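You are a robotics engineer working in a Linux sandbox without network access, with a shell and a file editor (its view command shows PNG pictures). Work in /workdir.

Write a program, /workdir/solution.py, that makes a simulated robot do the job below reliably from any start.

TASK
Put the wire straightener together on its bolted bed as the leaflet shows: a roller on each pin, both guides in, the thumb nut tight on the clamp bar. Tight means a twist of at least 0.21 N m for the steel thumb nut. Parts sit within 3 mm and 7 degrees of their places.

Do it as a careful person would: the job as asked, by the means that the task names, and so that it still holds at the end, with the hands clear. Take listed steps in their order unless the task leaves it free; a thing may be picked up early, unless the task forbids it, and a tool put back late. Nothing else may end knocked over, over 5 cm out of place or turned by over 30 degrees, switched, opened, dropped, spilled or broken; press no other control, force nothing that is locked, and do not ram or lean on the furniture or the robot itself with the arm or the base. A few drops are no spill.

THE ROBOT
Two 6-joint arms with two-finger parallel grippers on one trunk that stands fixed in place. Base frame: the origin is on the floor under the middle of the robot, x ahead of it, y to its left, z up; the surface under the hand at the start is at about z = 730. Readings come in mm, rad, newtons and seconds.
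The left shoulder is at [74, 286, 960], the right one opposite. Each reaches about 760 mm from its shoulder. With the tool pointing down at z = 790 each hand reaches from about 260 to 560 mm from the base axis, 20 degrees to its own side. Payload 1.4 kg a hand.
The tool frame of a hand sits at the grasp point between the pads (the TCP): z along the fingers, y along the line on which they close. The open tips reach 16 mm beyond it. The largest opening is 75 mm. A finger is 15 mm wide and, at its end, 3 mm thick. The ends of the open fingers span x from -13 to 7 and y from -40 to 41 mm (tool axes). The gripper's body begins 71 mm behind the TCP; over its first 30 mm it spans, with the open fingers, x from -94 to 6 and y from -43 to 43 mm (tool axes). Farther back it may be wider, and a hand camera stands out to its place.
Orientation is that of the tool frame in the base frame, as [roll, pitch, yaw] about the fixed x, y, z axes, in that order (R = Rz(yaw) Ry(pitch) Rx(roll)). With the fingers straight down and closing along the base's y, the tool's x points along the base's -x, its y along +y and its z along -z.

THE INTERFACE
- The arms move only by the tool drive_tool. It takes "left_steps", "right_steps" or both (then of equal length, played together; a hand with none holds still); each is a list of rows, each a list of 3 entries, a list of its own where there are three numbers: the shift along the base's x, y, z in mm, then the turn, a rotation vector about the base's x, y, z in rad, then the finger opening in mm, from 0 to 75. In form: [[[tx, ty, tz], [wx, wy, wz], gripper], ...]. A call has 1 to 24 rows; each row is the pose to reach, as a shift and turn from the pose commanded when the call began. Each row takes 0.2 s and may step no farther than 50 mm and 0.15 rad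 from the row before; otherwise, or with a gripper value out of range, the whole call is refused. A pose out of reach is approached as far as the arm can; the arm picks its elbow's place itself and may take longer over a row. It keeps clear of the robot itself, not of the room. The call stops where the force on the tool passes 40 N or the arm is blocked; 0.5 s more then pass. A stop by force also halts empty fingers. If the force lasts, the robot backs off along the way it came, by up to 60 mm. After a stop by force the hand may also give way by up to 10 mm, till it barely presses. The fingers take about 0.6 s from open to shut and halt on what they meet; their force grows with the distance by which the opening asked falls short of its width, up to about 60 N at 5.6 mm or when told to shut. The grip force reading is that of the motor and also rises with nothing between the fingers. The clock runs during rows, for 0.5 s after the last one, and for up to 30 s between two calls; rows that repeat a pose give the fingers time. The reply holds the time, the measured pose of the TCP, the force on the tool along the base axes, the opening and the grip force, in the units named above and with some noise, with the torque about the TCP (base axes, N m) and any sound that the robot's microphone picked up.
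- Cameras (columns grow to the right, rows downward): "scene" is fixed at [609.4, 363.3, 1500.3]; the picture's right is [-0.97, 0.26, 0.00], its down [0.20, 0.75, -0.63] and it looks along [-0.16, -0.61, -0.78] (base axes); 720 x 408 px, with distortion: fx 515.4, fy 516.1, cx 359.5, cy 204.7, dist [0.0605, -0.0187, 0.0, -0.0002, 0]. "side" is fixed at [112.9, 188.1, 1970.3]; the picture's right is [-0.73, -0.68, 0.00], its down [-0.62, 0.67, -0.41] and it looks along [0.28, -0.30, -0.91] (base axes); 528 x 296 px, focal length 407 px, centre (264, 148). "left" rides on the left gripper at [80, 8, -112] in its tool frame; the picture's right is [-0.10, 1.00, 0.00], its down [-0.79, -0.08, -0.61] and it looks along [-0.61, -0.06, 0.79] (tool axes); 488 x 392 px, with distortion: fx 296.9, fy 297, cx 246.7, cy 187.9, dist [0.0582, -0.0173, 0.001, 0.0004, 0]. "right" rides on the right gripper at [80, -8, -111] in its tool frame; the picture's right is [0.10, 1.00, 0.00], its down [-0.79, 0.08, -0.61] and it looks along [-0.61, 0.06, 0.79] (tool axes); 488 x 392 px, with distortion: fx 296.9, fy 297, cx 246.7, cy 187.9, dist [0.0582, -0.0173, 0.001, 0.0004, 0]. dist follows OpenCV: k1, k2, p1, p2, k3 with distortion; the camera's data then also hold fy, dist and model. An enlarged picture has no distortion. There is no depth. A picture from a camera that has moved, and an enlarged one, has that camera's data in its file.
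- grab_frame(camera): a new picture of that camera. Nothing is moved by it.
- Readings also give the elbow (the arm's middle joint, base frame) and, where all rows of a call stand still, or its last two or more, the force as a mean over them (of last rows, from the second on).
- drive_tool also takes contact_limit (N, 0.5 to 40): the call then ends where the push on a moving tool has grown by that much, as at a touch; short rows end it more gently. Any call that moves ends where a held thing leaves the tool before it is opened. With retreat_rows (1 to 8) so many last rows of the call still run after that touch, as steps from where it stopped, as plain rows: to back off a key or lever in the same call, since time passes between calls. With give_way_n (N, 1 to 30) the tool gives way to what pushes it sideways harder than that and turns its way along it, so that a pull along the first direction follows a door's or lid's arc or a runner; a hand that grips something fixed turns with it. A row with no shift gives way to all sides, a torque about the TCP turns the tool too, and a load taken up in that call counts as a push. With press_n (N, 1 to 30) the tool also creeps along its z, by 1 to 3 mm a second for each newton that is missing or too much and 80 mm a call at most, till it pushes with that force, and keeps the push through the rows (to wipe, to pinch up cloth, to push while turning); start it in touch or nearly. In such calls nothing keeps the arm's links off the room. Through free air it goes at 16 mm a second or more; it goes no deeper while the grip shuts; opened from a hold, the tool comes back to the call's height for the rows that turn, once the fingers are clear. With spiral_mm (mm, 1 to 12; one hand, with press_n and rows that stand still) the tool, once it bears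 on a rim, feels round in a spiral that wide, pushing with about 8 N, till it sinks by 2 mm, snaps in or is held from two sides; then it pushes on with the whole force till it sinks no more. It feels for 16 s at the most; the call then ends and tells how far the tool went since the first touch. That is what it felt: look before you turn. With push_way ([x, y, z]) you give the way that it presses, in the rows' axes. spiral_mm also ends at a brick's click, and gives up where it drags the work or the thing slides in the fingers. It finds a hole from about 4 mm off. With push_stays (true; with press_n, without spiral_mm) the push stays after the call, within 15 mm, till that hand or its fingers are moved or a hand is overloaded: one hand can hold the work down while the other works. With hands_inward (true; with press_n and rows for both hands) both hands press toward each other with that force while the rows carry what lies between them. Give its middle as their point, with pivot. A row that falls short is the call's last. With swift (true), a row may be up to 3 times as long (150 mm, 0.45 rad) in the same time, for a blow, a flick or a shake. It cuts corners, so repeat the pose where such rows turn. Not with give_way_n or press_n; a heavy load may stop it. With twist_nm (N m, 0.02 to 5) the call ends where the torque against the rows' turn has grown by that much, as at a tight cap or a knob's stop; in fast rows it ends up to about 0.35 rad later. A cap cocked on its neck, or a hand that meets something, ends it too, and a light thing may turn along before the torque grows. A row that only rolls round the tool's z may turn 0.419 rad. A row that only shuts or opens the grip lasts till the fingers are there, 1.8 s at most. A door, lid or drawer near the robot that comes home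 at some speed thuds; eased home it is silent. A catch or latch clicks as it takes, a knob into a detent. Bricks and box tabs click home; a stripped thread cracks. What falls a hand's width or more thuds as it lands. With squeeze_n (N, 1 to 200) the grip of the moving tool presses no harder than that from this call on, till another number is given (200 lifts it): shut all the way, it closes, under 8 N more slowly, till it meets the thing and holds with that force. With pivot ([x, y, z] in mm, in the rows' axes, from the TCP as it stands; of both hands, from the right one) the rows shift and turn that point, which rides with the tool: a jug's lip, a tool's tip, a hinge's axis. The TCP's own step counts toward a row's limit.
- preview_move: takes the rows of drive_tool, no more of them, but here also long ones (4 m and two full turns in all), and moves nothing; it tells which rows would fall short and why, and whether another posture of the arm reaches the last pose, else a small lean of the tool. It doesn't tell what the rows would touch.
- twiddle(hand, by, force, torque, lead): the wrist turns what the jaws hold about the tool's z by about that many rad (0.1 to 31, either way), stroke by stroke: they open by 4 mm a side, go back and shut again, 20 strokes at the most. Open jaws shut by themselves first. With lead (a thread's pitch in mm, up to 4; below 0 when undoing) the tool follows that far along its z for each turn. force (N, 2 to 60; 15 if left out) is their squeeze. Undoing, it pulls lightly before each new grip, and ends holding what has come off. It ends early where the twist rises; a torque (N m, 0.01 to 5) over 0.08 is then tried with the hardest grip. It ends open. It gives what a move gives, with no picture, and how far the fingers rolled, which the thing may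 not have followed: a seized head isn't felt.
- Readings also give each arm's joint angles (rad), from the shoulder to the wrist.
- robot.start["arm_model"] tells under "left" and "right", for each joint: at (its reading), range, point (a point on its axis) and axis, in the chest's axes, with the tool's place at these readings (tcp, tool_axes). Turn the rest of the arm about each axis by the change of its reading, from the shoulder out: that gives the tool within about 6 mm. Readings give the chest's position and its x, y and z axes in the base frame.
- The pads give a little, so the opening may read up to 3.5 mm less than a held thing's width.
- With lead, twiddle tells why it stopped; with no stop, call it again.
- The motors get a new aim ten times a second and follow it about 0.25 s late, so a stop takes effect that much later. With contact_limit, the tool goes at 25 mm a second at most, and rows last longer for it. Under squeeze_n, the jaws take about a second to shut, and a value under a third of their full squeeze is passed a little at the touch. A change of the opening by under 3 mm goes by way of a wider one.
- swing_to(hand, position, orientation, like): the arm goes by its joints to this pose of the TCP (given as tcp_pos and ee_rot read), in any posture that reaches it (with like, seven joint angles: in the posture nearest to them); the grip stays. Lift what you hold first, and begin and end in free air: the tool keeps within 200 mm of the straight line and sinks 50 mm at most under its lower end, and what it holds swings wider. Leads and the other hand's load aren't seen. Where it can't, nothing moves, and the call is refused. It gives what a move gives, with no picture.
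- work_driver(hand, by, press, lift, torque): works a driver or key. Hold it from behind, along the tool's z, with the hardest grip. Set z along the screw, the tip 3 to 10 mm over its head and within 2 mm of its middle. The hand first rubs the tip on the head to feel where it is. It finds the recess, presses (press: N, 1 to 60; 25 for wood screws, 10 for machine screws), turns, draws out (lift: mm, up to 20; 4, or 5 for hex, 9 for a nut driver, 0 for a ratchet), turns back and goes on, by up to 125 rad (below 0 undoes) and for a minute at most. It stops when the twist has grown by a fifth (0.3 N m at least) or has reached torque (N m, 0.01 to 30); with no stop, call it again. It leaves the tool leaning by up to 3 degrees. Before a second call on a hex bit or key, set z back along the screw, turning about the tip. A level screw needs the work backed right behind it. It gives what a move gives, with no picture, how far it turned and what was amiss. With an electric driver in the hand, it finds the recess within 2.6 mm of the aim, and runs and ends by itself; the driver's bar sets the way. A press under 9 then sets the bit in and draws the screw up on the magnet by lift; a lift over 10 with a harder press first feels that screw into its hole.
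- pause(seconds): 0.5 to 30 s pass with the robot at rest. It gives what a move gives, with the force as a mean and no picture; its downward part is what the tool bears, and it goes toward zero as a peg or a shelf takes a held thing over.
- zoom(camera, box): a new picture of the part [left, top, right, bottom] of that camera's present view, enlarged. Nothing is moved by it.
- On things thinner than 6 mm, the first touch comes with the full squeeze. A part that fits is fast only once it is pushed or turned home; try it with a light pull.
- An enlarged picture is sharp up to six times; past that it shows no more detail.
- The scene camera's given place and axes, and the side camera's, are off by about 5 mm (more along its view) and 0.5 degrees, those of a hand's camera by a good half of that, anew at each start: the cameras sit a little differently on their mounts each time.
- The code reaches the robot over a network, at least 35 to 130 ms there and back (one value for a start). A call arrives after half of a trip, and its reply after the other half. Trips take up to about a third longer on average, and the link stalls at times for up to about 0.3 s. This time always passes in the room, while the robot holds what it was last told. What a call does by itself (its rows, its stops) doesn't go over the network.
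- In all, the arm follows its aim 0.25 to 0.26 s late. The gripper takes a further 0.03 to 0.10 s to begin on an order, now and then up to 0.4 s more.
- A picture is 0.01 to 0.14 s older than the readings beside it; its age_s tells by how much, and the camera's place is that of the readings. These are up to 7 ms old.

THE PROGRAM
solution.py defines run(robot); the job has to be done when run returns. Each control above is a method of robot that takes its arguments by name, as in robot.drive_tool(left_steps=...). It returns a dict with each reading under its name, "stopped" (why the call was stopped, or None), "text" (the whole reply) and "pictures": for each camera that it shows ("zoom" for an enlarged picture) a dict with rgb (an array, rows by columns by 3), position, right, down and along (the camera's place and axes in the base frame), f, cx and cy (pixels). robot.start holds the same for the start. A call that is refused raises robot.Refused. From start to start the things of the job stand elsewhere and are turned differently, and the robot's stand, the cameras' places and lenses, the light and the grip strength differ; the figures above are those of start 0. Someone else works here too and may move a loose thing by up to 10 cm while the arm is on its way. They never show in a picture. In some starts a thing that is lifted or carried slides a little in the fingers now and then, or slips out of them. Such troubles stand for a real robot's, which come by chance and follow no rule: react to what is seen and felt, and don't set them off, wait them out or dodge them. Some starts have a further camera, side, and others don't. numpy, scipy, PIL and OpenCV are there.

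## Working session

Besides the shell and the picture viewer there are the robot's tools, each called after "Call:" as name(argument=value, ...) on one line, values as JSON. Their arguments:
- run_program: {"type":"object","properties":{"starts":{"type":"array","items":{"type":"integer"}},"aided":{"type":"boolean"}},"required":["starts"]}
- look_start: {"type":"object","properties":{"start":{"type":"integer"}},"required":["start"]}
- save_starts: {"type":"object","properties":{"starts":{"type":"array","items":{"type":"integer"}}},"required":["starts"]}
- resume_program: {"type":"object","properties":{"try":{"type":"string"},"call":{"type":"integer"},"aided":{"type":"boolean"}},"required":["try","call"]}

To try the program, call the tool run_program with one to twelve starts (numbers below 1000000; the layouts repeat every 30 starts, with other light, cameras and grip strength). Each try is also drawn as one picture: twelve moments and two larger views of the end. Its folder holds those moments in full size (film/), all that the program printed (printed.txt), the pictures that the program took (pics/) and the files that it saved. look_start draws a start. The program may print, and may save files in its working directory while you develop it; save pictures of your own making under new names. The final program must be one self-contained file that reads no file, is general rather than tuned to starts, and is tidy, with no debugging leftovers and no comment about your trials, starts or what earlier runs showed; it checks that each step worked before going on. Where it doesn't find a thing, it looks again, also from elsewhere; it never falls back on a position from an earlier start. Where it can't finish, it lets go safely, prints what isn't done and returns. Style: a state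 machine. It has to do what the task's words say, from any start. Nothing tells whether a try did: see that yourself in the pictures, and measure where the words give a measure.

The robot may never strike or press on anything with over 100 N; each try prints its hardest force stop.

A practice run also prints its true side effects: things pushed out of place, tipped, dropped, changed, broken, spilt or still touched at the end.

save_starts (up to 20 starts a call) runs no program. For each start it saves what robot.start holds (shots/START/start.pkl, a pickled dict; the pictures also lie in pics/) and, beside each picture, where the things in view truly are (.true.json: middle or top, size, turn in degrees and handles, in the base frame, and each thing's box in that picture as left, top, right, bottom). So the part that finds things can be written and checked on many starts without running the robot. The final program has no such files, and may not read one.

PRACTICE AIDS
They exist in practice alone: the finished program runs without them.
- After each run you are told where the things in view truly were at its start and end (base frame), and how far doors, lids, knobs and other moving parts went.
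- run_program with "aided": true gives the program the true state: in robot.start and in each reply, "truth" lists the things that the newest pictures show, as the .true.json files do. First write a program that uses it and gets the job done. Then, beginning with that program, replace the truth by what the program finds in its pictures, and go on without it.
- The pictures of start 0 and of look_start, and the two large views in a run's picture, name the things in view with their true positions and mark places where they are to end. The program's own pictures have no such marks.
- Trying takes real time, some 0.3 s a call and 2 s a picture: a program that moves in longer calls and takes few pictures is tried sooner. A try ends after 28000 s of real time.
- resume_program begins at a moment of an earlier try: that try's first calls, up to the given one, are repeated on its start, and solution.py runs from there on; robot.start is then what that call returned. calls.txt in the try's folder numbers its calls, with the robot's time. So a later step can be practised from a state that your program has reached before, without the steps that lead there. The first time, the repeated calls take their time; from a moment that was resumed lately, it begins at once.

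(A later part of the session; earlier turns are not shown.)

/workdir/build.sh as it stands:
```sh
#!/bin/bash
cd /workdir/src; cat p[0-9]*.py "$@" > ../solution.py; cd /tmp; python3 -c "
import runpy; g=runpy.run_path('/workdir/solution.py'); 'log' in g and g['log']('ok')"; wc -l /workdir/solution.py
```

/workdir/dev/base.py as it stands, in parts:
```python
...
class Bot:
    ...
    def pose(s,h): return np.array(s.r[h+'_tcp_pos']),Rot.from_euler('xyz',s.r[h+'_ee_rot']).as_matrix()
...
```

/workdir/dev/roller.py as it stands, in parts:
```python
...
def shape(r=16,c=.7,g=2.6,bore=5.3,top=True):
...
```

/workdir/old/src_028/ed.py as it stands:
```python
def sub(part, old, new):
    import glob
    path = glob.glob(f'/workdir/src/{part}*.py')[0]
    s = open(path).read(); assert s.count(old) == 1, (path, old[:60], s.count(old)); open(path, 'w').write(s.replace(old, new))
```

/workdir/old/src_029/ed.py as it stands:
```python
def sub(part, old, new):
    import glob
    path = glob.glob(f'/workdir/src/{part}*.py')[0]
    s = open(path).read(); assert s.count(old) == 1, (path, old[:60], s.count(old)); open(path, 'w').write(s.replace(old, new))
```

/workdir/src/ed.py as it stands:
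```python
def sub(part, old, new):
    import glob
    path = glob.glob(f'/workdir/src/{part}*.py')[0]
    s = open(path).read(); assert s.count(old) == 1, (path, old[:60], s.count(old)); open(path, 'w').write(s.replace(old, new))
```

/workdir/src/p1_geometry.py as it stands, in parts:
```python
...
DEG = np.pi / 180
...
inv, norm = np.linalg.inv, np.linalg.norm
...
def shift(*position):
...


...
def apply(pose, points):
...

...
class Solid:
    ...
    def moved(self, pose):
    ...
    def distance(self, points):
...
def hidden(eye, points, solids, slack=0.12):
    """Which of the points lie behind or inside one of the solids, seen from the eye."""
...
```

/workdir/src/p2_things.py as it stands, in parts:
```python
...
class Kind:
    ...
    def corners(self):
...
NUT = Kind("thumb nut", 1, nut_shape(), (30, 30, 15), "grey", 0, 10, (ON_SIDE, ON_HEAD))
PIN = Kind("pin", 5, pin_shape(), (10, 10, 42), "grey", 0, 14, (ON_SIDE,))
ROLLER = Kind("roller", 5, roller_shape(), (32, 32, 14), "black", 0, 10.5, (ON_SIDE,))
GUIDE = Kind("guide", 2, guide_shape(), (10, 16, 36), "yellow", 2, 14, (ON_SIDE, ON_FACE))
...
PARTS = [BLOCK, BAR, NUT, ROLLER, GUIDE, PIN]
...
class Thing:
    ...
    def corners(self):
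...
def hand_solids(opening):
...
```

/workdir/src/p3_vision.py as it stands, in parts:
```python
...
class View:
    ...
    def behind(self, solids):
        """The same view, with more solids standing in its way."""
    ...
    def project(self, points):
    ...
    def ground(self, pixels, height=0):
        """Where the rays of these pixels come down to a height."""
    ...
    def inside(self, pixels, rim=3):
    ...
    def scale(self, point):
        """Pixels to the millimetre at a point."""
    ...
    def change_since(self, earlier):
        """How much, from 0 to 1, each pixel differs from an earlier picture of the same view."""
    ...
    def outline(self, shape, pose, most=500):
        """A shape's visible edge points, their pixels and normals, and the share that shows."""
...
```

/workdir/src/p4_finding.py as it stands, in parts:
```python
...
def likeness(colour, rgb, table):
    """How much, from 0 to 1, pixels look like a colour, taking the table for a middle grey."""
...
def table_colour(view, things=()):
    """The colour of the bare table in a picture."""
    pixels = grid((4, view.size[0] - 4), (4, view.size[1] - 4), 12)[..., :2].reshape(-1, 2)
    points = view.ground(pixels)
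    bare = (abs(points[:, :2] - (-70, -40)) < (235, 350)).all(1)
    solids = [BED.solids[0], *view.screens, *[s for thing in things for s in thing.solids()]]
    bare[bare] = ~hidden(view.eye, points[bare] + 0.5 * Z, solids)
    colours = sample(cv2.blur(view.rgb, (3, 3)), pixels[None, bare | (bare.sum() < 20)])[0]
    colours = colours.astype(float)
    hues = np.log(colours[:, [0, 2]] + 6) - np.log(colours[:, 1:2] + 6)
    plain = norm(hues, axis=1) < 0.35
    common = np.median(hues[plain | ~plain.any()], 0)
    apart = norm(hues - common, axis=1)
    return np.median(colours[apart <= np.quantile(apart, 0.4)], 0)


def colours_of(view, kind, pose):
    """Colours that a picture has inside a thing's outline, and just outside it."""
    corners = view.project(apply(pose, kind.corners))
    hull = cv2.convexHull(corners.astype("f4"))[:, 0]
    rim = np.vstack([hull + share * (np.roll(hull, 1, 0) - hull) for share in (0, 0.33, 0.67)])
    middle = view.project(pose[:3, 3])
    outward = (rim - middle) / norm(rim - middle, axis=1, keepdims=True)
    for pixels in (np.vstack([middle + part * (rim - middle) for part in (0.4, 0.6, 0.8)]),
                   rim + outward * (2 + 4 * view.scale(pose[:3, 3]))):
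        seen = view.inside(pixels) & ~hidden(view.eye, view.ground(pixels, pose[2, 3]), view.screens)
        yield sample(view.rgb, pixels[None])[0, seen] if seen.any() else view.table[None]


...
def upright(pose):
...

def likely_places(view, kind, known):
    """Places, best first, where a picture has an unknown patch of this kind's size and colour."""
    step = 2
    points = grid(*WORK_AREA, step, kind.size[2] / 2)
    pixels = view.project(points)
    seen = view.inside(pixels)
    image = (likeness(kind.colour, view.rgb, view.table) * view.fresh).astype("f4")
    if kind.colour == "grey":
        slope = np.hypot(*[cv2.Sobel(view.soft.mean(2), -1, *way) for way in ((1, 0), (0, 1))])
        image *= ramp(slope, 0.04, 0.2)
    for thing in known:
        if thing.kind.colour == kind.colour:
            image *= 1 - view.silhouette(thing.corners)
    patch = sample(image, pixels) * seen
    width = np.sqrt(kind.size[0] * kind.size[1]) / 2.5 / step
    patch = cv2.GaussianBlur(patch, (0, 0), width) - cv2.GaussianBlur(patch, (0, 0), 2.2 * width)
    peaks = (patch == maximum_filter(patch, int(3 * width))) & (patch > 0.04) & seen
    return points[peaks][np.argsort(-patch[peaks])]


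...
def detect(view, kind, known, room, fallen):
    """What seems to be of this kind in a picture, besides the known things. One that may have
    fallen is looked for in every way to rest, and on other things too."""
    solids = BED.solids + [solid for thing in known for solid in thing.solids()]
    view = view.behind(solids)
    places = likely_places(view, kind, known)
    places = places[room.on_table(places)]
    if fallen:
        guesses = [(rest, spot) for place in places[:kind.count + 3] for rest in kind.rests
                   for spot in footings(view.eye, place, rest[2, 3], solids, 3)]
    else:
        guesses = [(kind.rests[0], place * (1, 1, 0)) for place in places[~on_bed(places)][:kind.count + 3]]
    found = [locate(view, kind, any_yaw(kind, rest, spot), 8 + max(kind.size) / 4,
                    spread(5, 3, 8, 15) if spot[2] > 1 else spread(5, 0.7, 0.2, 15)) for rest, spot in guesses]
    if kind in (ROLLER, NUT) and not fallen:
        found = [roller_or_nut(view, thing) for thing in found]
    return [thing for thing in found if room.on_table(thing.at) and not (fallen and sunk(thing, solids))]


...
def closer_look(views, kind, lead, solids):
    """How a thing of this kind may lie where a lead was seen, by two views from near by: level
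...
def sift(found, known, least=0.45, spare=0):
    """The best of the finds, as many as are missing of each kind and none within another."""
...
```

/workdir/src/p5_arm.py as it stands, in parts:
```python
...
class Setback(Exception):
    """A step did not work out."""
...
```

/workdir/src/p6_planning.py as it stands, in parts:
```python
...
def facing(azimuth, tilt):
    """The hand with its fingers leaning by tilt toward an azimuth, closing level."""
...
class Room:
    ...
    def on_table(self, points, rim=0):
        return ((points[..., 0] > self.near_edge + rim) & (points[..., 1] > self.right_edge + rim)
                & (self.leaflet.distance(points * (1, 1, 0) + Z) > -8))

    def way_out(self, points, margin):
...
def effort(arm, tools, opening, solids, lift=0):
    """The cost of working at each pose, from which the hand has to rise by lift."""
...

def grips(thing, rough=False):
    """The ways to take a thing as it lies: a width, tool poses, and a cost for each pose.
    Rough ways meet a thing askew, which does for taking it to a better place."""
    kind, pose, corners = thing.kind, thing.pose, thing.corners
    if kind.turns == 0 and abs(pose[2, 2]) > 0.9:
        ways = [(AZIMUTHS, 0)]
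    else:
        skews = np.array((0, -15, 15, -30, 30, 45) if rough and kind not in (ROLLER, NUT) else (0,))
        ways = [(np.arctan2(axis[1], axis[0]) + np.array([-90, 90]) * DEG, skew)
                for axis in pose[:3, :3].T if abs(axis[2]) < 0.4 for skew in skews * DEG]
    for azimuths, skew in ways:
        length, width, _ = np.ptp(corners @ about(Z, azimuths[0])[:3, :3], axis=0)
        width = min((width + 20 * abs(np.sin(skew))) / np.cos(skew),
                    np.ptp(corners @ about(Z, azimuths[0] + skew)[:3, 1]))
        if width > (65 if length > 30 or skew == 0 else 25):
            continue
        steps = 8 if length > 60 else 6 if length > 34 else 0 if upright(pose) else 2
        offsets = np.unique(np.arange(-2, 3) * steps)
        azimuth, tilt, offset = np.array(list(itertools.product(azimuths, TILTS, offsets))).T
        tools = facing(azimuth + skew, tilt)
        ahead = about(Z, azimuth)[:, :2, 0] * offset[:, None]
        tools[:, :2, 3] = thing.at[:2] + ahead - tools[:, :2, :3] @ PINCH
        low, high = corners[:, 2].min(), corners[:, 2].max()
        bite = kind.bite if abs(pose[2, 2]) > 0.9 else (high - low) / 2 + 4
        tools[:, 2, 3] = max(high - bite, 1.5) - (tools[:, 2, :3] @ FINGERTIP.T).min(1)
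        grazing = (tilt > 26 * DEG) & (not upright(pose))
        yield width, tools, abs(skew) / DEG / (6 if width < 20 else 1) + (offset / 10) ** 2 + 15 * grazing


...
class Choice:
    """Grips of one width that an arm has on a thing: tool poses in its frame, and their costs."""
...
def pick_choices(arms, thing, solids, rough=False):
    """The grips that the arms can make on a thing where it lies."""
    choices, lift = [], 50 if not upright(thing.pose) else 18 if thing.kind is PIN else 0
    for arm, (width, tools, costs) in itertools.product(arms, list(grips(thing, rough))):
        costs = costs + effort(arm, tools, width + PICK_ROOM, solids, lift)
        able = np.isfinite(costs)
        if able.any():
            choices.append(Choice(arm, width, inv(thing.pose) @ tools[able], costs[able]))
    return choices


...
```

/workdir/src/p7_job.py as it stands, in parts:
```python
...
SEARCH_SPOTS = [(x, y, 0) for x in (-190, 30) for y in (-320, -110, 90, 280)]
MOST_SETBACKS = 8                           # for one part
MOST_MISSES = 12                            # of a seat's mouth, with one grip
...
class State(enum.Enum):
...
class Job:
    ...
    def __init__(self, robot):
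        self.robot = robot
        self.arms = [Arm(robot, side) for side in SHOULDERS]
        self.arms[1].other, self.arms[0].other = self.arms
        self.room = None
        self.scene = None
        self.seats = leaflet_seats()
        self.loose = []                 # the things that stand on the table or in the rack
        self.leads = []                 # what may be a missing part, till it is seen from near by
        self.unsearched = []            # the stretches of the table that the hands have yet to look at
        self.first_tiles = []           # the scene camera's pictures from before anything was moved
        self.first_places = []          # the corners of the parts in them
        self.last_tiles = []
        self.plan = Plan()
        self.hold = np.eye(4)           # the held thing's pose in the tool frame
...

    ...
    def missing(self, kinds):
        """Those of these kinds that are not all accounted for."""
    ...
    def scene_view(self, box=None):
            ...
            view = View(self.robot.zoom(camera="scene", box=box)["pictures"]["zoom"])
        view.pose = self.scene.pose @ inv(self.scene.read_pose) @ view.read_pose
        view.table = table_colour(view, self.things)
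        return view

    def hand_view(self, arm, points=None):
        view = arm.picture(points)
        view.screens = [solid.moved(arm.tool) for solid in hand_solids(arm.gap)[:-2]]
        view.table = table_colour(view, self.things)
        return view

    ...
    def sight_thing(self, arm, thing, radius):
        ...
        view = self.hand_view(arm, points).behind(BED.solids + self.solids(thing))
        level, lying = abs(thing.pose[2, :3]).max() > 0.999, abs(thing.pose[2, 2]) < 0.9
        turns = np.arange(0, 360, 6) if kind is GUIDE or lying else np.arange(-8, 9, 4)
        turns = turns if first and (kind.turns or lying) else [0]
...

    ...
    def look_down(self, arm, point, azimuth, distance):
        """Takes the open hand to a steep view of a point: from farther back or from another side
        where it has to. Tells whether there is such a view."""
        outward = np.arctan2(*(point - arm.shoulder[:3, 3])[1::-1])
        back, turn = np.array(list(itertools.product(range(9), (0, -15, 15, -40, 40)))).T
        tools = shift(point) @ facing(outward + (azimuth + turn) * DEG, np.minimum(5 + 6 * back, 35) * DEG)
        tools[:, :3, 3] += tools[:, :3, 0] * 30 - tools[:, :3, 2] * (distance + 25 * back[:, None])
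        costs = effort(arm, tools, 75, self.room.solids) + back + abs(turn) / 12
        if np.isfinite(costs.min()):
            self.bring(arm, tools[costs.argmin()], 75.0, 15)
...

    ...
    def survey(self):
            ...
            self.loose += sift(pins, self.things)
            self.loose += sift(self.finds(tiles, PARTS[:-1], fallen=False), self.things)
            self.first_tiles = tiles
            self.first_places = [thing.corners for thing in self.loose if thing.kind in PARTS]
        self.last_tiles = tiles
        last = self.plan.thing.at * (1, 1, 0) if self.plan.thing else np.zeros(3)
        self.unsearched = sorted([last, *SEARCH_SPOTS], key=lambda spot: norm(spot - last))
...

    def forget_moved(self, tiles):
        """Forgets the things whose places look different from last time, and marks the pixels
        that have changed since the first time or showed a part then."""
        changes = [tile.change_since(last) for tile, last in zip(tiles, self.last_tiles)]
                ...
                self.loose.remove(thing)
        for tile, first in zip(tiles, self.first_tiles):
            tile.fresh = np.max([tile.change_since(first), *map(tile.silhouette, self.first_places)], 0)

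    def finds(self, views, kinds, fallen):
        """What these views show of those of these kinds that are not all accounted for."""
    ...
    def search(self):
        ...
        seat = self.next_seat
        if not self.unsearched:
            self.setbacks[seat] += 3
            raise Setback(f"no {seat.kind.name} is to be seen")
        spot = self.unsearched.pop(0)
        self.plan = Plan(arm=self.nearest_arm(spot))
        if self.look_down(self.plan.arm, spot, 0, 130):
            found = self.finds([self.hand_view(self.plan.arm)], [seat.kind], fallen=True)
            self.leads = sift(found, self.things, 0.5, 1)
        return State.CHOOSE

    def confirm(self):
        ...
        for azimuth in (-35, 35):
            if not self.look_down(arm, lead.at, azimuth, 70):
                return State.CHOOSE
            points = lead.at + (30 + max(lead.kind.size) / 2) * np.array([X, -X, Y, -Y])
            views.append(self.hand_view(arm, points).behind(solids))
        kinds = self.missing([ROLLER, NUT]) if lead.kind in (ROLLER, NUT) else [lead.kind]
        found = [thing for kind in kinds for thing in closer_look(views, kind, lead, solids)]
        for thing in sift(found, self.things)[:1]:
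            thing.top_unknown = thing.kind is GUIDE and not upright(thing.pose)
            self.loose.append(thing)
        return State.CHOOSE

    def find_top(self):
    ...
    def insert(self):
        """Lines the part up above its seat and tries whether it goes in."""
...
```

View /workdir/shots/14/pics/000_scene.png

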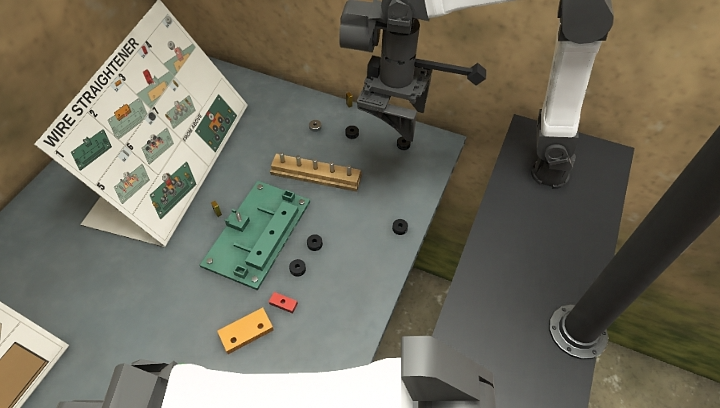

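```bash
cd /workdir; for r in runs/02[0-9]_* runs/030_*; do [ -f $r/log.txt ] && { echo -n "$r: "; grep -m1 "leads" $r/log.txt | cut -c14- | tr '\n' ' '; grep -m1 "things" $r/log.txt | tr ';' '\n' | awk '{ if ($NF+0<0.62 && NF>1) printf "%s %s %s; ", $(NF-2),$(NF-1),$NF }'; echo; }; done; cat dev/survey.py; ls runs/030_start14 runs/030_start14/pics | head -60; head -50 runs/030_start14/calls.txt | cut -c1-150
```

```text
runs/020_start0: 
runs/020_start1: 
runs/020_start12: 
runs/020_start2: 
runs/020_start4: 
runs/020_start5: 
runs/020_start7: 
runs/020_start9: 
runs/021_start0: 
runs/021_start4: 
runs/022_start1: 
runs/022_start5: 
runs/022_start7: 
runs/022_start9: 
runs/024_start10: 
runs/024_start13: 
runs/024_start19: 
runs/024_start3: 
runs/024_start9: 
runs/025_start0: 
runs/025_start11: 
runs/025_start17: 
runs/026_start0:  leads missing gui 75,74,18 0.61; 
runs/026_start17:  leads missing 
runs/027_start3:  leads missing 
runs/027_start6:  leads missing 
runs/027_start9:  leads missing ree -31,315,10 0.53; 
runs/028_start3:  leads missing 
runs/028_start6:  leads missing 
runs/028_start9:  leads missing ree -31,315,10 0.51; 
runs/029_start36:  leads missing 
runs/029_start7:  leads missing 
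runs/030_start10:  leads missing ree -30,316,10 0.61; 
runs/030_start14:  leads missing gui 211,40,18 0.48; 
runs/030_start18:  leads missing 
runs/030_start19:  leads missing 
"""replay LOCATE + first SURVEY of earlier runs"""
import sys;sys.path.insert(0,'/workdir/src')
import lib
from lib import *
NM={'slide block':BLOCK,'grooved roller':ROLLER,'wire guide':GUIDE,'clamp bar':BAR,'steel thumb nut':NUT,'pin rack':RACK,'axle pin':PIN}
def pictures(run):
    out=[]
    for f in sorted(glob.glob(f'/workdir/runs/{run}/pics/*.json'),key=lambda f:int(os.path.basename(f).split('_')[0])):
        if '/000_' in f or 'true' in f: continue
        d=json.load(open(f))
        if d['position'][2]>1300: d['file']=f[:-4]+'png';out.append(d)
    return out
class Fake:
    Refused=KeyError
    def __init__(s,run,skip=0):
        n=int(run.split('start')[1]);s.start=shot(n if n in SHOTS else n%30);s.pics=pictures(run);s.i=0
    def nxt(s,name):
        d=dict(s.pics[s.i]);s.i+=1;d['rgb']=cv2.imread(d['file'])[:,:,::-1].copy();return {'pictures':{name:d}}
    def grab_frame(s,camera):
        while 'dist' not in s.pics[s.i]: s.i+=1
        return s.nxt(camera)
    def zoom(s,camera,box):
        g=max(i for i in range(s.i) if 'dist' in s.pics[i]);G=s.pics[g];best=None
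        for i in range(g+1,len(s.pics)):
            d=s.pics[i]
            if 'dist' in d:break
            k=d['f']/G['f'];b=np.array([G['cx']-d['cx']/k,G['cy']-d['cy']/k]);e=norm(b-box[:2])+abs(720/k-(box[2]-box[0]))
            if best is None or e<best[0]:best=e,i
        keep=s.i;s.i=best[1];r=s.nxt('zoom');s.i=keep;return r
def job_for(run):
    r=Fake(run);job=Job(r);job.park=lambda *a:None;job.locate();return job
if __name__=='__main__':
  rows=[]
  for run in sys.argv[1].split(','):
    s=int(run.split('start')[1])
    try: job=job_for(run)
    except Exception as e: print(run,repr(e));continue
    T=[(NM[t['name']],apply(job.room.base,t['centre'])) for t in truth(s%30) if t['name'] in NM]
    def ron(view,thing):
        roller,nut=(fit(view,k.shape,thing.pose,spread(5,1,.2,5)) for k in (ROLLER,NUT))
        within,_=colours_of(view,ROLLER,roller.pose);light=np.quantile(np.log((within+6.)/(view.table+6.)).mean(1),.15)
        k,p=min(T,key=lambda t:norm(t[1][:2]-thing.at[:2]))
        if k in (ROLLER,NUT) and norm(p[:2]-thing.at[:2])<14 and max(roller.support,nut.support)>.55 and roller.shown>.7: rows.append((k is ROLLER,roller.support-nut.support,light))
        return ron0(view,thing)
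    ron0=globals().setdefault('_r0',lib.roller_or_nut);lib.roller_or_nut=ron
    try: job.survey()
    except Exception as e: print(run,repr(e));continue
    bad=[]
    for k,p in T:
        d=[(norm(t.at[:2]-p[:2]),t.score) for t in job.loose if t.kind is k]
        if not d or min(d)[0]>14: bad.append(f'MISS {k.name} {p[:2]}')
    print(run,len(job.loose),'min score',{k.name.split()[-1]:round(float(min([t.score for t in job.loose if t.kind is k],default=0)),2) for k in (BLOCK,BAR,NUT,ROLLER,GUIDE,PIN)},*bad,flush=True)
  pickle.dump(rows,open(f'/tmp/ron_{os.getpid()}.pkl','wb'))
runs/030_start14:
calls.txt
film
film.png
log.txt
moves.pkl
pics
printed.txt
rec.pkl
seats.pkl
solution.py

runs/030_start14/pics:
000_left.json
000_left.png
000_right.json
000_right.png
000_scene.json
000_scene.png
000_side.json
000_side.png
001_scene.json
001_scene.png
002_zoom.json
002_zoom.png
006_left.json
006_left.png
008_left.json
008_left.png
011_left.json
011_left.png
013_left.json
013_left.png
016_left.json
016_left.png
022_right.json
022_right.png
024_right.json
024_right.png
027_right.json
027_right.png
029_right.json
029_right.png
032_right.json
032_right.png
036_scene.json
036_scene.png
037_zoom.json
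037_zoom.png
038_zoom.json
038_zoom.png
039_zoom.json
039_zoom.png
040_zoom.json
040_zoom.png
041_zoom.json
041_zoom.png
042_zoom.json
042_zoom.png
043_zoom.json
1 0.1 s grab_frame
2 0.6 s zoom
3 3.2 s drive_tool
4 7.8 s drive_tool
5 7.9 s grab_frame
6 11.0 s drive_tool
7 11.1 s grab_frame
8 15.6 s drive_tool
9 15.7 s grab_frame
10 19.0 s drive_tool
11 19.1 s grab_frame
12 22.8 s drive_tool
13 22.8 s grab_frame
14 28.5 s drive_tool
15 29.9 s drive_tool
16 34.1 s drive_tool
17 34.2 s grab_frame
18 37.1 s drive_tool
19 37.1 s grab_frame
20 41.6 s drive_tool
21 41.7 s grab_frame
22 45.0 s drive_tool
23 45.0 s grab_frame
24 48.5 s drive_tool
25 48.6 s grab_frame
26 52.9 s drive_tool
27 55.0 s drive_tool
28 55.1 s grab_frame
29 55.2 s zoom
30 55.3 s zoom
31 55.3 s zoom
32 55.4 s zoom
33 55.5 s zoom
34 55.6 s zoom
35 56.9 s zoom
36 71.3 s drive_tool
37 76.7 s drive_tool
38 76.7 s zoom
39 79.1 s drive_tool
40 79.2 s zoom
41 80.4 s drive_tool
42 81.8 s drive_tool
43 83.0 s drive_tool
44 84.8 s drive_tool
45 88.0 s drive_tool
46 88.0 s grab_frame
47 88.2 s zoom
48 90.3 s drive_tool
49 90.3 s grab_frame
50 91.8 s drive_tool
```

```bash
cd /workdir; cp -r src old/src_030; cat > /tmp/e1.py <<'EOF'
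import sys; sys.path.insert(0,'/workdir/src')
from ed import sub
sub('p6', '''                & (self.leaflet.distance(points * (1, 1, 0) + Z) > -8))
''', '''                & (self.leaflet.distance(points * (1, 1, 0) + 12 * Z) > -8))

    def shows_table(self, view, pixels):
        """Which pixels of a view have the table behind them, and not what stands round it."""
        points = view.ground(pixels)
        covered = hidden(view.eye, points.reshape(-1, 3) + Z, self.solids)
        return self.on_table(points, 2) & ~covered.reshape(points.shape[:-1])
''')
sub('p6', '''def grips(thing, rough=False):''', '''def blind(arm, tools, point, solids):
    """At which of these poses a solid stands between the hand's camera and a point."""
    return hidden(point, (tools @ arm.mount)[:, :3, 3], solids)


def grips(thing, rough=False):''')
sub('p6', '''        able = np.isfinite(costs)
        if able.any():
            choices.append(Choice(arm, width, inv(thing.pose) @ tools[able], costs[able]))
''', '''        able = np.isfinite(costs)
        if able.any():
            costs = costs[able] + 4 * blind(arm, shift(0, 0, 12) @ tools[able], thing.at, solids)
            choices.append(Choice(arm, width, inv(thing.pose) @ tools[able], costs))
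''')
sub('p4', '''    for pixels in (np.vstack([middle + part * (rim - middle) for part in (0.4, 0.6, 0.8)]),
                   rim + outward * (2 + 4 * view.scale(pose[:3, 3]))):
        seen = view.inside(pixels) & ~hidden(view.eye, view.ground(pixels, pose[2, 3]), view.screens)
''', '''    within = np.vstack([middle + part * (rim - middle) for part in (0.4, 0.6, 0.8)])
    beyond = rim + outward * (2 + 4 * view.scale(pose[:3, 3]))
    for pixels, height in ((within, pose[2, 3]), (beyond, corners[:, 2].min() + 2)):
        seen = view.inside(pixels) & ~hidden(view.eye, view.ground(pixels, height), view.screens)
''')
sub('p4', '''    corners = view.project(apply(pose, kind.corners))
    hull = cv2.convexHull(corners.astype("f4"))[:, 0]
''', '''    corners = apply(pose, kind.corners)
    hull = cv2.convexHull(view.project(corners).astype("f4"))[:, 0]
''')
sub('p4', '''def likely_places(view, kind, known):''', '''def likely_places(view, kind, known, room):''')
sub('p4', '''    seen = view.inside(pixels)
    image = (likeness(kind.colour''', '''    seen = view.inside(pixels)
    seen[seen] = room.shows_table(view, pixels[seen])
    image = (likeness(kind.colour''')
sub('p4', '''    places = likely_places(view, kind, known)
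    places = places[room.on_table(places)]
''', '''    places = likely_places(view, kind, known, room)
''')
sub('p6', '''        points = view.ground(pixels)
        covered = hidden(view.eye, points.reshape(-1, 3) + Z, self.solids)
        return self.on_table(points, 2) & ~covered.reshape(points.shape[:-1])
''', '''        points = view.ground(pixels)
        return self.on_table(points, 2) & ~hidden(view.eye, points + Z, self.solids)
''')
# job
sub('p7', '''        self.unsearched = []            # the stretches''', '''        self.doubtful = []              # what may be one even then, to be tried when nothing else is
        self.unsearched = []            # the stretches''')
sub('p7', '''        self.first_places = []          # the corners of the parts in them
''', '''        self.first_places = {}          # the corners of each part in them
''')
sub('p7', '''        view.pose = self.scene.pose @ inv(self.scene.read_pose) @ view.read_pose
''', '''        view.pose = self.scene.pose @ inv(self.scene.read_pose) @ view.read_pose
        view.screens = self.room.solids
''')
sub('p7', '''        view.screens = [solid.moved(arm.tool) for solid in hand_solids(arm.gap)[:-2]]
''', '''        view.screens = [solid.moved(arm.tool) for solid in hand_solids(arm.gap)[:-2]]
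        view.screens += self.room.solids
''')
sub('p7', '''        level, lying = abs(thing.pose[2, :3]).max() > 0.999, abs(thing.pose[2, 2]) < 0.9
''', '''        if not first and view.outline(kind.shape, thing.pose)[3] < 0.4:
            return view
        level, lying = abs(thing.pose[2, :3]).max() > 0.999, abs(thing.pose[2, 2]) < 0.9
''')
sub('p7', '''        back, turn = np.array(list(itertools.product(range(9), (0, -15, 15, -40, 40)))).T
        tools = shift(point) @ facing(outward + (azimuth + turn) * DEG, np.minimum(5 + 6 * back, 35) * DEG)
        tools[:, :3, 3] += tools[:, :3, 0] * 30 - tools[:, :3, 2] * (distance + 25 * back[:, None])
        costs = effort(arm, tools, 75, self.room.solids) + back + abs(turn) / 12
''', '''        step, turn = np.array(list(itertools.product(range(-6, 9), (0, -15, 15, -40, 40)))).T
        tilt, back = np.minimum(5 + 6 * step, 35), distance + 25 * np.maximum(step, 0)
        tools = shift(point) @ facing(outward + (azimuth + turn) * DEG, tilt * DEG)
        tools[:, :3, 3] += tools[:, :3, 0] * 30 - tools[:, :3, 2] * back[:, None]
        costs = effort(arm, tools, 75, self.room.solids) + abs(step) + abs(turn) / 12
        costs += 8 * blind(arm, tools, point - 25 * X, self.room.solids)
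''')
sub('p7', '''        """Takes the open hand to a steep view of a point: from farther back or from another side
        where it has to. Tells whether there is such a view."""''', '''        """Takes the open hand to a steep view of a point: from farther back, from right above or
        from another side where it has to. Tells whether there is such a view."""''')
sub('p7', '''            self.loose += sift(self.finds(tiles, PARTS[:-1], fallen=False), self.things)
            self.first_tiles = tiles
            self.first_places = [thing.corners for thing in self.loose if thing.kind in PARTS]
        self.last_tiles = tiles
''', '''            found = self.finds(tiles, PARTS[:-1], fallen=False)
            self.loose += sift(found, self.things, SURE)
            self.leads = sift(found, self.things, 0.3, 2)
            self.first_tiles = tiles
            self.first_places = {thing: thing.corners for thing in self.loose + self.leads}
        self.last_tiles, self.doubtful = tiles, []
''')
sub('p7', '''        """Forgets the things whose places look different from last time, and marks the pixels
        that have changed since the first time or showed a part then."""''', '''        """Forgets the things whose places look different from last time, and marks the pixels
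        that have changed since the first time, or showed a part then that is lost now."""''')
sub('p7', '''        for tile, first in zip(tiles, self.first_tiles):
            tile.fresh = np.max([tile.change_since(first), *map(tile.silhouette, self.first_places)], 0)
''', '''        lost = [corners for thing, corners in self.first_places.items() if thing not in self.things]
        for tile, first in zip(tiles, self.first_tiles):
            tile.fresh = np.max([tile.change_since(first), *map(tile.silhouette, lost)], 0)
''')
sub('p7', '''        if not self.unsearched:
            self.setbacks[seat] += 3
            raise Setback(f"no {seat.kind.name} is to be seen")
''', '''        if not self.unsearched:
            self.setbacks[seat] += 3
            found = sift([thing for thing in self.doubtful if thing.kind is seat.kind], self.things)
            if not found:
                raise Setback(f"no {seat.kind.name} is to be seen")
            self.loose.append(found[0])
            self.doubtful.remove(found[0])
            return State.CHOOSE
''')
sub('p7', '''            if not self.look_down(arm, lead.at, azimuth, 70):
                return State.CHOOSE
            points = lead.at + (30 + max(lead.kind.size) / 2) * np.array([X, -X, Y, -Y])
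            views.append(self.hand_view(arm, points).behind(solids))
        kinds = self.missing([ROLLER, NUT]) if lead.kind in (ROLLER, NUT) else [lead.kind]
        found = [thing for kind in kinds for thing in closer_look(views, kind, lead, solids)]
        for thing in sift(found, self.things)[:1]:
            thing.top_unknown = thing.kind is GUIDE and not upright(thing.pose)
            self.loose.append(thing)
        return State.CHOOSE
''', '''            if self.look_down(arm, lead.at, azimuth, 70):
                points = lead.at + (30 + max(lead.kind.size) / 2) * np.array([X, -X, Y, -Y])
                views.append(self.hand_view(arm, points).behind(solids))
        kinds = self.missing([ROLLER, NUT]) if lead.kind in (ROLLER, NUT) else [lead.kind]
        if views:
            found = [thing for kind in kinds
                     for thing in closer_look([views[0], views[-1]], kind, lead, solids)]
            found.append(Thing(lead.kind, lead.pose, min(lead.score - 0.2, 0.49)))
        else:
            found = [lead]
        for thing in sift(found, self.things)[:1]:
            thing.top_unknown = thing.kind is GUIDE and not upright(thing.pose)
            sure = thing.score > SURE - 0.06 * (thing.kind is PIN)
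            (self.loose if sure else self.doubtful).append(thing)
        return State.CHOOSE
''')
sub('p7', '''MOST_SETBACKS = 8 ''', '''SURE = 0.56                                 # the score from which a find is taken for true
MOST_SETBACKS = 8 ''')
EOF
python3 /tmp/e1.py && ./build.sh debug.py && ls runs | grep -E "^0(2[0-9]|30)" | tr '\n' ' '; nproc
```

```text
2596 /workdir/solution.py
020_start0 020_start1 020_start12 020_start2 020_start4 020_start5 020_start7 020_start9 021_start0 021_start4 022_start1 022_start5 022_start7 022_start9 023_start4 024_start10 024_start13 024_start19 024_start3 024_start9 025_start0 025_start11 025_start17 026_start0 026_start17 027_start3 027_start6 027_start9 028_start3 028_start6 028_start9 029_start36 029_start7 030_start10 030_start14 030_start18 030_start19 2
```

```bash
cd /workdir; sed -i 's/,\*bad,flush=True)/,*bad,"leads",[(t.kind.name,t.at.round(),round(float(t.score),2)) for t in job.leads],flush=True)/' dev/survey.py; export OMP_NUM_THREADS=1 OPENBLAS_NUM_THREADS=1; (timeout 560 python3 dev/survey.py 030_start14,030_start19,030_start18,030_start10,029_start36,029_start7,028_start3,028_start6,028_start9,026_start0 > /tmp/s1.txt 2>&1 &) ; timeout 560 python3 dev/survey.py 026_start17,025_start11,024_start13,022_start1,022_start5,020_start12,020_start2,020_start4 > /tmp/s2.txt 2>&1; sleep 60; cat /tmp/s1.txt /tmp/s2.txt
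```

```text
030_start14 17 min score {'block': 0.81, 'bar': 0.84, 'nut': 0.79, 'roller': 0.78, 'guide': 0.73, 'pin': 0.69} leads [('guide', array([-70., 244.,  18.]), 0.44), ('guide', array([-150.,  306.,   18.]), 0.4)]
030_start19 18 min score {'block': 0.7, 'bar': 0.79, 'nut': 0.71, 'roller': 0.69, 'guide': 0.73, 'pin': 0.68} MISS slide block [-186.8   161.82] MISS pin [-195.37 -148.12] MISS roller [-173.86 -327.3 ] MISS pin [-157.42 -153.43] MISS roller [ 101.72 -137.58] MISS pin [-119.46 -158.75] MISS roller [ -17.55 -290.6 ] MISS pin [ -82.5  -164.06] MISS roller [-265.68 -305.54] MISS pin [ -44.55 -169.37] MISS roller [  73.48 -287.35] MISS guide [-167.94  -96.34] MISS guide [-57.89 150.75] MISS clamp bar [-182.82   39.78] MISS thumb nut [-297.08 -232.28] MISS pin rack [-119.46 -158.75] leads [('guide', array([-167., -315.,   18.]), 0.32)]
030_start18 16 min score {'block': 0.81, 'bar': 0.8, 'nut': 0.79, 'roller': 0.76, 'guide': 0.72, 'pin': 0.72} leads [('roller', array([ 52., 101.,   7.]), 0.31)]
030_start10 17 min score {'block': 0.78, 'bar': 0.79, 'nut': 0.74, 'roller': 0.73, 'guide': 0.62, 'pin': 0.69} leads []
029_start36 18 min score {'block': 0.77, 'bar': 0.77, 'nut': 0.76, 'roller': 0.7, 'guide': 0.72, 'pin': 0.68} leads [('roller', array([ 51., 100.,   7.]), 0.33), ('guide', array([-264., -323.,   18.]), 0.3)]
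029_start7 18 min score {'block': 0.74, 'bar': 0.78, 'nut': 0.77, 'roller': 0.74, 'guide': 0.69, 'pin': 0.65} leads []
028_start3 17 min score {'block': 0.82, 'bar': 0.8, 'nut': 0.76, 'roller': 0.75, 'guide': 0.71, 'pin': 0.68} leads []
028_start6 18 min score {'block': 0.81, 'bar': 0.82, 'nut': 0.78, 'roller': 0.75, 'guide': 0.65, 'pin': 0.68} MISS roller [  93.05 -231.42] MISS roller [-219.93 -228.07] MISS roller [ -76.42 -293.15] MISS roller [-275.8  -343.65] leads [('roller', array([-22., 100.,   7.]), 0.33), ('roller', array([ 51., 100.,   7.]), 0.32)]
028_start9 17 min score {'block': 0.79, 'bar': 0.79, 'nut': 0.81, 'roller': 0.76, 'guide': 0.75, 'pin': 0.65} leads [('guide', array([-51., 265.,  18.]), 0.38), ('roller', array([-76., 275.,   8.]), 0.33)]
026_start0 16 min score {'block': 0.78, 'bar': 0.8, 'nut': 0.73, 'roller': 0.75, 'guide': 0.61, 'pin': 0.66} leads [('guide', array([-200., -131.,   18.]), 0.3)]
026_start17 18 min score {'block': 0.8, 'bar': 0.82, 'nut': 0.8, 'roller': 0.79, 'guide': 0.73, 'pin': 0.7} MISS slide block [-189.3   172.62] MISS pin [-163.64 -129.59] MISS roller [-239.5 -112. ] MISS pin [-128.75 -143.86] MISS roller [ 89.71 -85.54] MISS pin [ -92.85 -157.13] MISS roller [ 145.58 -231.98] MISS pin [ -57.96 -171.4 ] MISS roller [-286.43 -231.64] MISS pin [ -22.07 -185.68] MISS roller [ -48.28 -342.48] MISS guide [-161.5   17.4] MISS guide [-124.32   40.12] MISS clamp bar [-188.14 -323.4 ] MISS thumb nut [-204.81  -22.26] MISS pin rack [ -92.85 -157.13] leads [('roller', array([ 51., 101.,   7.]), 0.3)]
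025_start11 18 min score {'block': 0.8, 'bar': 0.8, 'nut': 0.74, 'roller': 0.76, 'guide': 0.66, 'pin': 0.68} MISS pin [-150.66 -215.18] MISS pin [-114.6  -203.38] MISS roller [  68.44 -196.39] MISS pin [ -78.53 -191.58] MISS roller [ -21.43 -352.9 ] MISS roller [  15.89 -295.1 ] MISS pin [  -6.39 -166.98] MISS guide [-181.16 -305.01] MISS guide [ -80.19 -310.57] MISS clamp bar [-161.64 -391.12] MISS thumb nut [-127.3  -329.31] MISS pin rack [ -78.53 -191.58] leads [('guide', array([-158.,  195.,   18.]), 0.5), ('guide', array([ 165., -167.,   18.]), 0.44), ('roller', array([ 51., 101.,   7.]), 0.32)]
024_start13 17 min score {'block': 0.79, 'bar': 0.8, 'nut': 0.81, 'roller': 0.76, 'guide': 0.72, 'pin': 0.62} leads [('guide', array([-136.,  343.,   18.]), 0.32)]
022_start1 18 min score {'block': 0.77, 'bar': 0.82, 'nut': 0.8, 'roller': 0.72, 'guide': 0.71, 'pin': 0.69} leads [('guide', array([69.,  2., 18.]), 0.36)]
022_start5 18 min score {'block': 0.79, 'bar': 0.8, 'nut': 0.76, 'roller': 0.6, 'guide': 0.71, 'pin': 0.7} leads [('roller', array([  51., -100.,    7.]), 0.33)]
020_start12 18 min score {'block': 0.81, 'bar': 0.81, 'nut': 0.75, 'roller': 0.76, 'guide': 0.75, 'pin': 0.7} MISS roller [-227.26 -320.62] MISS thumb nut [  64.79 -305.63] leads [('thumb nut', array([ 56., -94.,   7.]), 0.35), ('roller', array([ 53., 103.,   7.]), 0.31), ('guide', array([  3., 312.,  18.]), 0.35)]
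020_start2 17 min score {'block': 0.78, 'bar': 0.8, 'nut': 0.74, 'roller': 0.75, 'guide': 0.69, 'pin': 0.65} leads [('thumb nut', array([  53., -101.,    7.]), 0.33), ('roller', array([ 51., 101.,   7.]), 0.31)]
020_start4 16 min score {'block': 0.81, 'bar': 0.83, 'nut': 0.78, 'roller': 0.69, 'guide': 0.67, 'pin': 0.62} leads [('guide', array([-163.,  176.,   18.]), 0.41), ('roller', array([ 47., 103.,   7.]), 0.32)]
```

Call:
run_program(starts=[19,8,13,15,16], aided=true)

```text
start 19: the program ran to its end; ended at 1217 s after 740 calls; force stops 0; side effects: none; picture: runs/031_start19/film.png
truly, at the start (base frame, mm): slide block middle [294.0, 131.0, 738.0], turned 104.0 degrees; axle pin middle [288.0, -179.0, 763.0], turned -97.0 degrees; grooved roller middle [311.0, -358.0, 737.0], turned -59.0 degrees; axle pin middle [326.0, -184.0, 763.0], turned -97.0 degrees; grooved roller middle [585.0, -166.0, 737.0], turned -39.0 degrees; axle pin middle [364.0, -189.0, 763.0], turned -97.0 degrees; grooved roller middle [467.0, -320.0, 737.0], turned 75.0 degrees; axle pin middle [401.0, -194.0, 763.0], turned -97.0 degrees; grooved roller middle [219.0, -337.0, 737.0], turned 23.0 degrees; axle pin middle [439.0, -199.0, 763.0], turned -97.0 degrees; grooved roller middle [558.0, -316.0, 737.0], turned 116.0 degrees; wire guide middle [315.0, -127.0, 748.0], turned 126.0 degrees; wire guide middle [423.0, 121.0, 748.0], turned -55.0 degrees; clamp bar middle [299.0, 9.0, 736.0], turned -50.0 degrees; steel thumb nut middle [187.0, -264.0, 737.0], turned 109.0 degrees; pin rack middle [364.0, -189.0, 743.0], turned -97.0 degrees
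truly, at the end (base frame, mm): slide block middle [473.0, -20.0, 748.0], turned -90.0 degrees; axle pin middle [433.0, 32.0, 761.0], turned -133.0 degrees; grooved roller middle [434.0, -72.0, 763.0], turned 10.0 degrees; axle pin middle [434.0, -72.0, 761.0], turned -88.0 degrees; grooved roller middle [433.0, -20.0, 763.0], turned -9.0 degrees; axle pin middle [433.0, -20.0, 761.0], turned -77.0 degrees; grooved roller middle [464.0, 6.0, 763.0], turned 78.0 degrees; axle pin middle [463.0, -46.0, 761.0], turned -91.0 degrees; grooved roller middle [433.0, 32.0, 763.0], turned 151.0 degrees; axle pin middle [464.0, 6.0, 761.0], turned -67.0 degrees; grooved roller middle [464.0, -46.0, 763.0], turned 156.0 degrees; wire guide middle [449.0, -119.0, 758.0], turned 89.0 degrees; wire guide middle [448.0, 79.0, 758.0], turned -90.0 degrees; clamp bar middle [508.0, -21.0, 762.0], turned -90.0 degrees; steel thumb nut middle [508.0, -20.0, 775.0], turned -102.0 degrees; brown reel box inner wall middle [218.0, 530.0, 731.0], turned to -0.0 degrees (shut 90.0, open 0.0)
truly, parts that move: brown reel box inner wall turns from 90 (shut) to 0 (open) degrees: -0 at the start, -0 to -0 on the way, -0 at the end; brown reel box wall top turns from 90 (shut) to 0 (open) degrees: -0 at the start, -0 to -0 on the way, -0 at the end
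Setback in GRASP: the thumb nut is not where it was
Setback in CHECK: the thumb nut is not in its place

start 8: the program ran to its end; ended at 1063 s after 671 calls; force stops 0; side effects: none; picture: runs/031_start8/film.png
truly, at the start (base frame, mm): slide block middle [509.0, 157.0, 738.0], turned 172.0 degrees; axle pin middle [442.0, -233.0, 763.0], turned -109.0 degrees; grooved roller middle [344.0, -79.0, 737.0], turned 8.0 degrees; axle pin middle [478.0, -245.0, 763.0], turned -109.0 degrees; grooved roller middle [302.0, -221.0, 737.0], turned -158.0 degrees; axle pin middle [514.0, -258.0, 763.0], turned -109.0 degrees; grooved roller middle [251.0, -94.0, 737.0], turned 91.0 degrees; axle pin middle [550.0, -270.0, 763.0], turned -109.0 degrees; grooved roller middle [508.0, -376.0, 737.0], turned 51.0 degrees; axle pin middle [586.0, -283.0, 763.0], turned -109.0 degrees; grooved roller middle [410.0, 26.0, 737.0], turned -72.0 degrees; wire guide middle [388.0, -139.0, 748.0], turned 65.0 degrees; wire guide middle [331.0, -134.0, 748.0], turned 22.0 degrees; clamp bar middle [317.0, -395.0, 736.0], turned -76.0 degrees; steel thumb nut middle [403.0, -350.0, 737.0], turned 134.0 degrees; copper reel middle [390.0, 245.0, 740.0], turned -90.0 degrees
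truly, at the end (base frame, mm): slide block middle [522.0, -71.0, 748.0], turned -90.0 degrees; axle pin middle [484.0, -122.0, 761.0], turned -89.0 degrees; grooved roller middle [513.0, -96.0, 763.0], turned -14.0 degrees; axle pin middle [483.0, -70.0, 761.0], turned -92.0 degrees; grooved roller middle [484.0, -122.0, 763.0], turned 155.0 degrees; axle pin middle [513.0, -96.0, 761.0], turned -94.0 degrees; grooved roller middle [483.0, -18.0, 763.0], turned 42.0 degrees; axle pin middle [513.0, -44.0, 761.0], turned -70.0 degrees; grooved roller middle [514.0, -44.0, 763.0], turned 71.0 degrees; axle pin middle [483.0, -18.0, 761.0], turned -83.0 degrees; grooved roller middle [483.0, -70.0, 763.0], turned -82.0 degrees; wire guide middle [499.0, -169.0, 758.0], turned 88.0 degrees; wire guide middle [499.0, 29.0, 758.0], turned 89.0 degrees; clamp bar middle [558.0, -70.0, 762.0], turned 91.0 degrees; steel thumb nut middle [558.0, -70.0, 775.0], turned -168.0 degrees; pin rack middle [514.0, -258.0, 743.0], turned -109.0 degrees
truly, parts that move: brown reel box right side turns from 90 (shut) to 0 (open) degrees: 0 at the start, 0 to 0 on the way, 0 at the end; brown reel box inner wall turns from 90 (shut) to 0 (open) degrees: -0 at the start, -0 to -0 on the way, -0 at the end
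Setback in INSERT: the thumb nut's place is out of this hand's reach
Setback in CARRY: the roller slipped out

start 13: the program ran to its end; ended at 1052 s after 676 calls; force stops 0; side effects: none; picture: runs/031_start13/film.png
truly, at the start (base frame, mm): slide block middle [506.0, 179.0, 738.0], turned -128.0 degrees; axle pin middle [439.0, -187.0, 763.0], turned -93.0 degrees; grooved roller middle [393.0, -119.0, 737.0], turned -134.0 degrees; axle pin middle [477.0, -188.0, 763.0], turned -93.0 degrees; grooved roller middle [397.0, -290.0, 737.0], turned -140.0 degrees; axle pin middle [515.0, -190.0, 763.0], turned -93.0 degrees; grooved roller middle [302.0, -46.0, 737.0], turned 173.0 degrees; axle pin middle [553.0, -192.0, 763.0], turned -93.0 degrees; grooved roller middle [415.0, -355.0, 737.0], turned 135.0 degrees; axle pin middle [591.0, -193.0, 763.0], turned -93.0 degrees; grooved roller middle [467.0, -61.0, 737.0], turned 97.0 degrees; wire guide middle [535.0, -250.0, 748.0], turned -29.0 degrees; wire guide middle [667.0, -180.0, 748.0], turned -2.0 degrees; clamp bar middle [370.0, 26.0, 736.0], turned -5.0 degrees; steel thumb nut middle [467.0, 69.0, 737.0], turned -109.0 degrees; pin rack middle [515.0, -190.0, 743.0], turned -93.0 degrees
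truly, at the end (base frame, mm): slide block middle [572.0, -20.0, 748.0], turned -90.0 degrees; axle pin middle [563.0, 6.0, 761.0], turned -69.0 degrees; grooved roller middle [563.0, -46.0, 763.0], turned -133.0 degrees; axle pin middle [563.0, -46.0, 761.0], turned -80.0 degrees; grooved roller middle [533.0, -72.0, 763.0], turned -111.0 degrees; axle pin middle [533.0, -72.0, 761.0], turned -81.0 degrees; grooved roller middle [534.0, 32.0, 763.0], turned -148.0 degrees; axle pin middle [533.0, -20.0, 761.0], turned -70.0 degrees; grooved roller middle [533.0, -20.0, 763.0], turned 162.0 degrees; axle pin middle [534.0, 32.0, 761.0], turned -68.0 degrees; grooved roller middle [563.0, 6.0, 763.0], turned 97.0 degrees; wire guide middle [548.0, -119.0, 758.0], turned -91.0 degrees; wire guide middle [549.0, 79.0, 758.0], turned 90.0 degrees; clamp bar middle [609.0, -20.0, 762.0], turned 92.0 degrees; steel thumb nut middle [608.0, -20.0, 775.0], turned -104.0 degrees; brown reel box inner wall middle [318.0, 530.0, 731.0], turned to -0.0 degrees (shut 90.0, open 0.0)
truly, parts that move: brown reel box inner wall turns from 90 (shut) to 0 (open) degrees: -0 at the start, -0 to -0 on the way, -0 at the end; brown reel box right front ear turns from 90 (shut) to 0 (open) degrees: -0 at the start, -0 to -0 on the way, -0 at the end
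Setback in INSERT: the slide block's place is out of this hand's reach
Setback in GRASP: the slide block is not where it was

start 15: the program ran to its end; ended at 1023 s after 629 calls; force stops 0; side effects: none; picture: runs/031_start15/film.png
truly, at the start (base frame, mm): slide block middle [570.0, 204.0, 738.0], turned -121.0 degrees; axle pin middle [430.0, -195.0, 763.0], turned -110.0 degrees; grooved roller middle [441.0, -57.0, 737.0], turned -116.0 degrees; axle pin middle [466.0, -208.0, 763.0], turned -110.0 degrees; grooved roller middle [552.0, -316.0, 737.0], turned 71.0 degrees; axle pin middle [502.0, -221.0, 763.0], turned -110.0 degrees; grooved roller middle [468.0, -380.0, 737.0], turned -50.0 degrees; axle pin middle [538.0, -234.0, 763.0], turned -110.0 degrees; grooved roller middle [587.0, -414.0, 737.0], turned -13.0 degrees; axle pin middle [573.0, -247.0, 763.0], turned -110.0 degrees; grooved roller middle [390.0, -348.0, 737.0], turned -161.0 degrees; wire guide middle [560.0, 112.0, 748.0], turned -138.0 degrees; wire guide middle [445.0, 111.0, 748.0], turned 40.0 degrees; clamp bar middle [337.0, -179.0, 736.0], turned 12.0 degrees; steel thumb nut middle [370.0, -61.0, 737.0], turned 129.0 degrees; pin rack middle [502.0, -221.0, 743.0], turned -110.0 degrees
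truly, at the end (base frame, mm): slide block middle [573.0, -20.0, 748.0], turned -89.0 degrees; axle pin middle [564.0, 6.0, 761.0], turned -99.0 degrees; grooved roller middle [563.0, 6.0, 763.0], turned -127.0 degrees; axle pin middle [534.0, -20.0, 761.0], turned -88.0 degrees; grooved roller middle [565.0, -46.0, 763.0], turned 100.0 degrees; axle pin middle [534.0, 32.0, 761.0], turned -81.0 degrees; grooved roller middle [534.0, -20.0, 763.0], turned -12.0 degrees; axle pin middle [534.0, -72.0, 761.0], turned -92.0 degrees; grooved roller middle [533.0, 32.0, 763.0], turned 85.0 degrees; axle pin middle [564.0, -46.0, 761.0], turned -95.0 degrees; grooved roller middle [534.0, -72.0, 763.0], turned -132.0 degrees; wire guide middle [548.0, 79.0, 758.0], turned -90.0 degrees; wire guide middle [549.0, -119.0, 758.0], turned 91.0 degrees; clamp bar middle [609.0, -21.0, 762.0], turned -89.0 degrees; steel thumb nut middle [608.0, -20.0, 775.0], turned 108.0 degrees; pin rack middle [502.0, -221.0, 743.0], turned -110.0 degrees
Setback in GRASP: the slide block is not where it was

start 16: the program ran to its end; ended at 997 s after 670 calls; force stops 0; side effects: none; picture: runs/031_start16/film.png
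truly, at the start (base frame, mm): slide block middle [531.0, 120.0, 738.0], turned 123.0 degrees; axle pin middle [413.0, -253.0, 763.0], turned -93.0 degrees; grooved roller middle [287.0, -56.0, 737.0], turned 137.0 degrees; axle pin middle [451.0, -255.0, 763.0], turned -93.0 degrees; grooved roller middle [537.0, -333.0, 737.0], turned 74.0 degrees; axle pin middle [489.0, -257.0, 763.0], turned -93.0 degrees; grooved roller middle [453.0, -10.0, 737.0], turned 142.0 degrees; axle pin middle [527.0, -258.0, 763.0], turned -93.0 degrees; grooved roller middle [637.0, -373.0, 737.0], turned 16.0 degrees; axle pin middle [565.0, -260.0, 763.0], turned -93.0 degrees; grooved roller middle [537.0, -424.0, 737.0], turned 72.0 degrees; wire guide middle [333.0, -366.0, 748.0], turned -144.0 degrees; wire guide middle [689.0, 33.0, 748.0], turned 35.0 degrees; clamp bar middle [436.0, -333.0, 736.0], turned -27.0 degrees; steel thumb nut middle [451.0, -127.0, 737.0], turned -137.0 degrees; pin rack middle [489.0, -257.0, 743.0], turned -93.0 degrees
truly, at the end (base frame, mm): slide block middle [573.0, -71.0, 748.0], turned -90.0 degrees; axle pin middle [564.0, -44.0, 761.0], turned -70.0 degrees; grooved roller middle [533.0, -122.0, 763.0], turned 78.0 degrees; axle pin middle [564.0, -96.0, 761.0], turned -80.0 degrees; grooved roller middle [564.0, -45.0, 763.0], turned 93.0 degrees; axle pin middle [534.0, -18.0, 761.0], turned -82.0 degrees; grooved roller middle [534.0, -70.0, 763.0], turned 131.0 degrees; axle pin middle [534.0, -122.0, 761.0], turned -80.0 degrees; grooved roller middle [534.0, -18.0, 763.0], turned 44.0 degrees; axle pin middle [534.0, -70.0, 761.0], turned -71.0 degrees; grooved roller middle [564.0, -97.0, 763.0], turned 101.0 degrees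; wire guide middle [548.0, -169.0, 758.0], turned -92.0 degrees; wire guide middle [548.0, 29.0, 758.0], turned 90.0 degrees; clamp bar middle [608.0, -70.0, 762.0], turned -90.0 degrees; steel thumb nut middle [608.0, -70.0, 775.0], turned -136.0 degrees; brown reel box inner wall middle [318.0, 480.0, 731.0], turned to -0.0 degrees (shut 90.0, open 0.0)
truly, parts that move: brown reel box inner wall turns from 90 (shut) to 0 (open) degrees: -0 at the start, -0 to -0 on the way, -0 at the end
```

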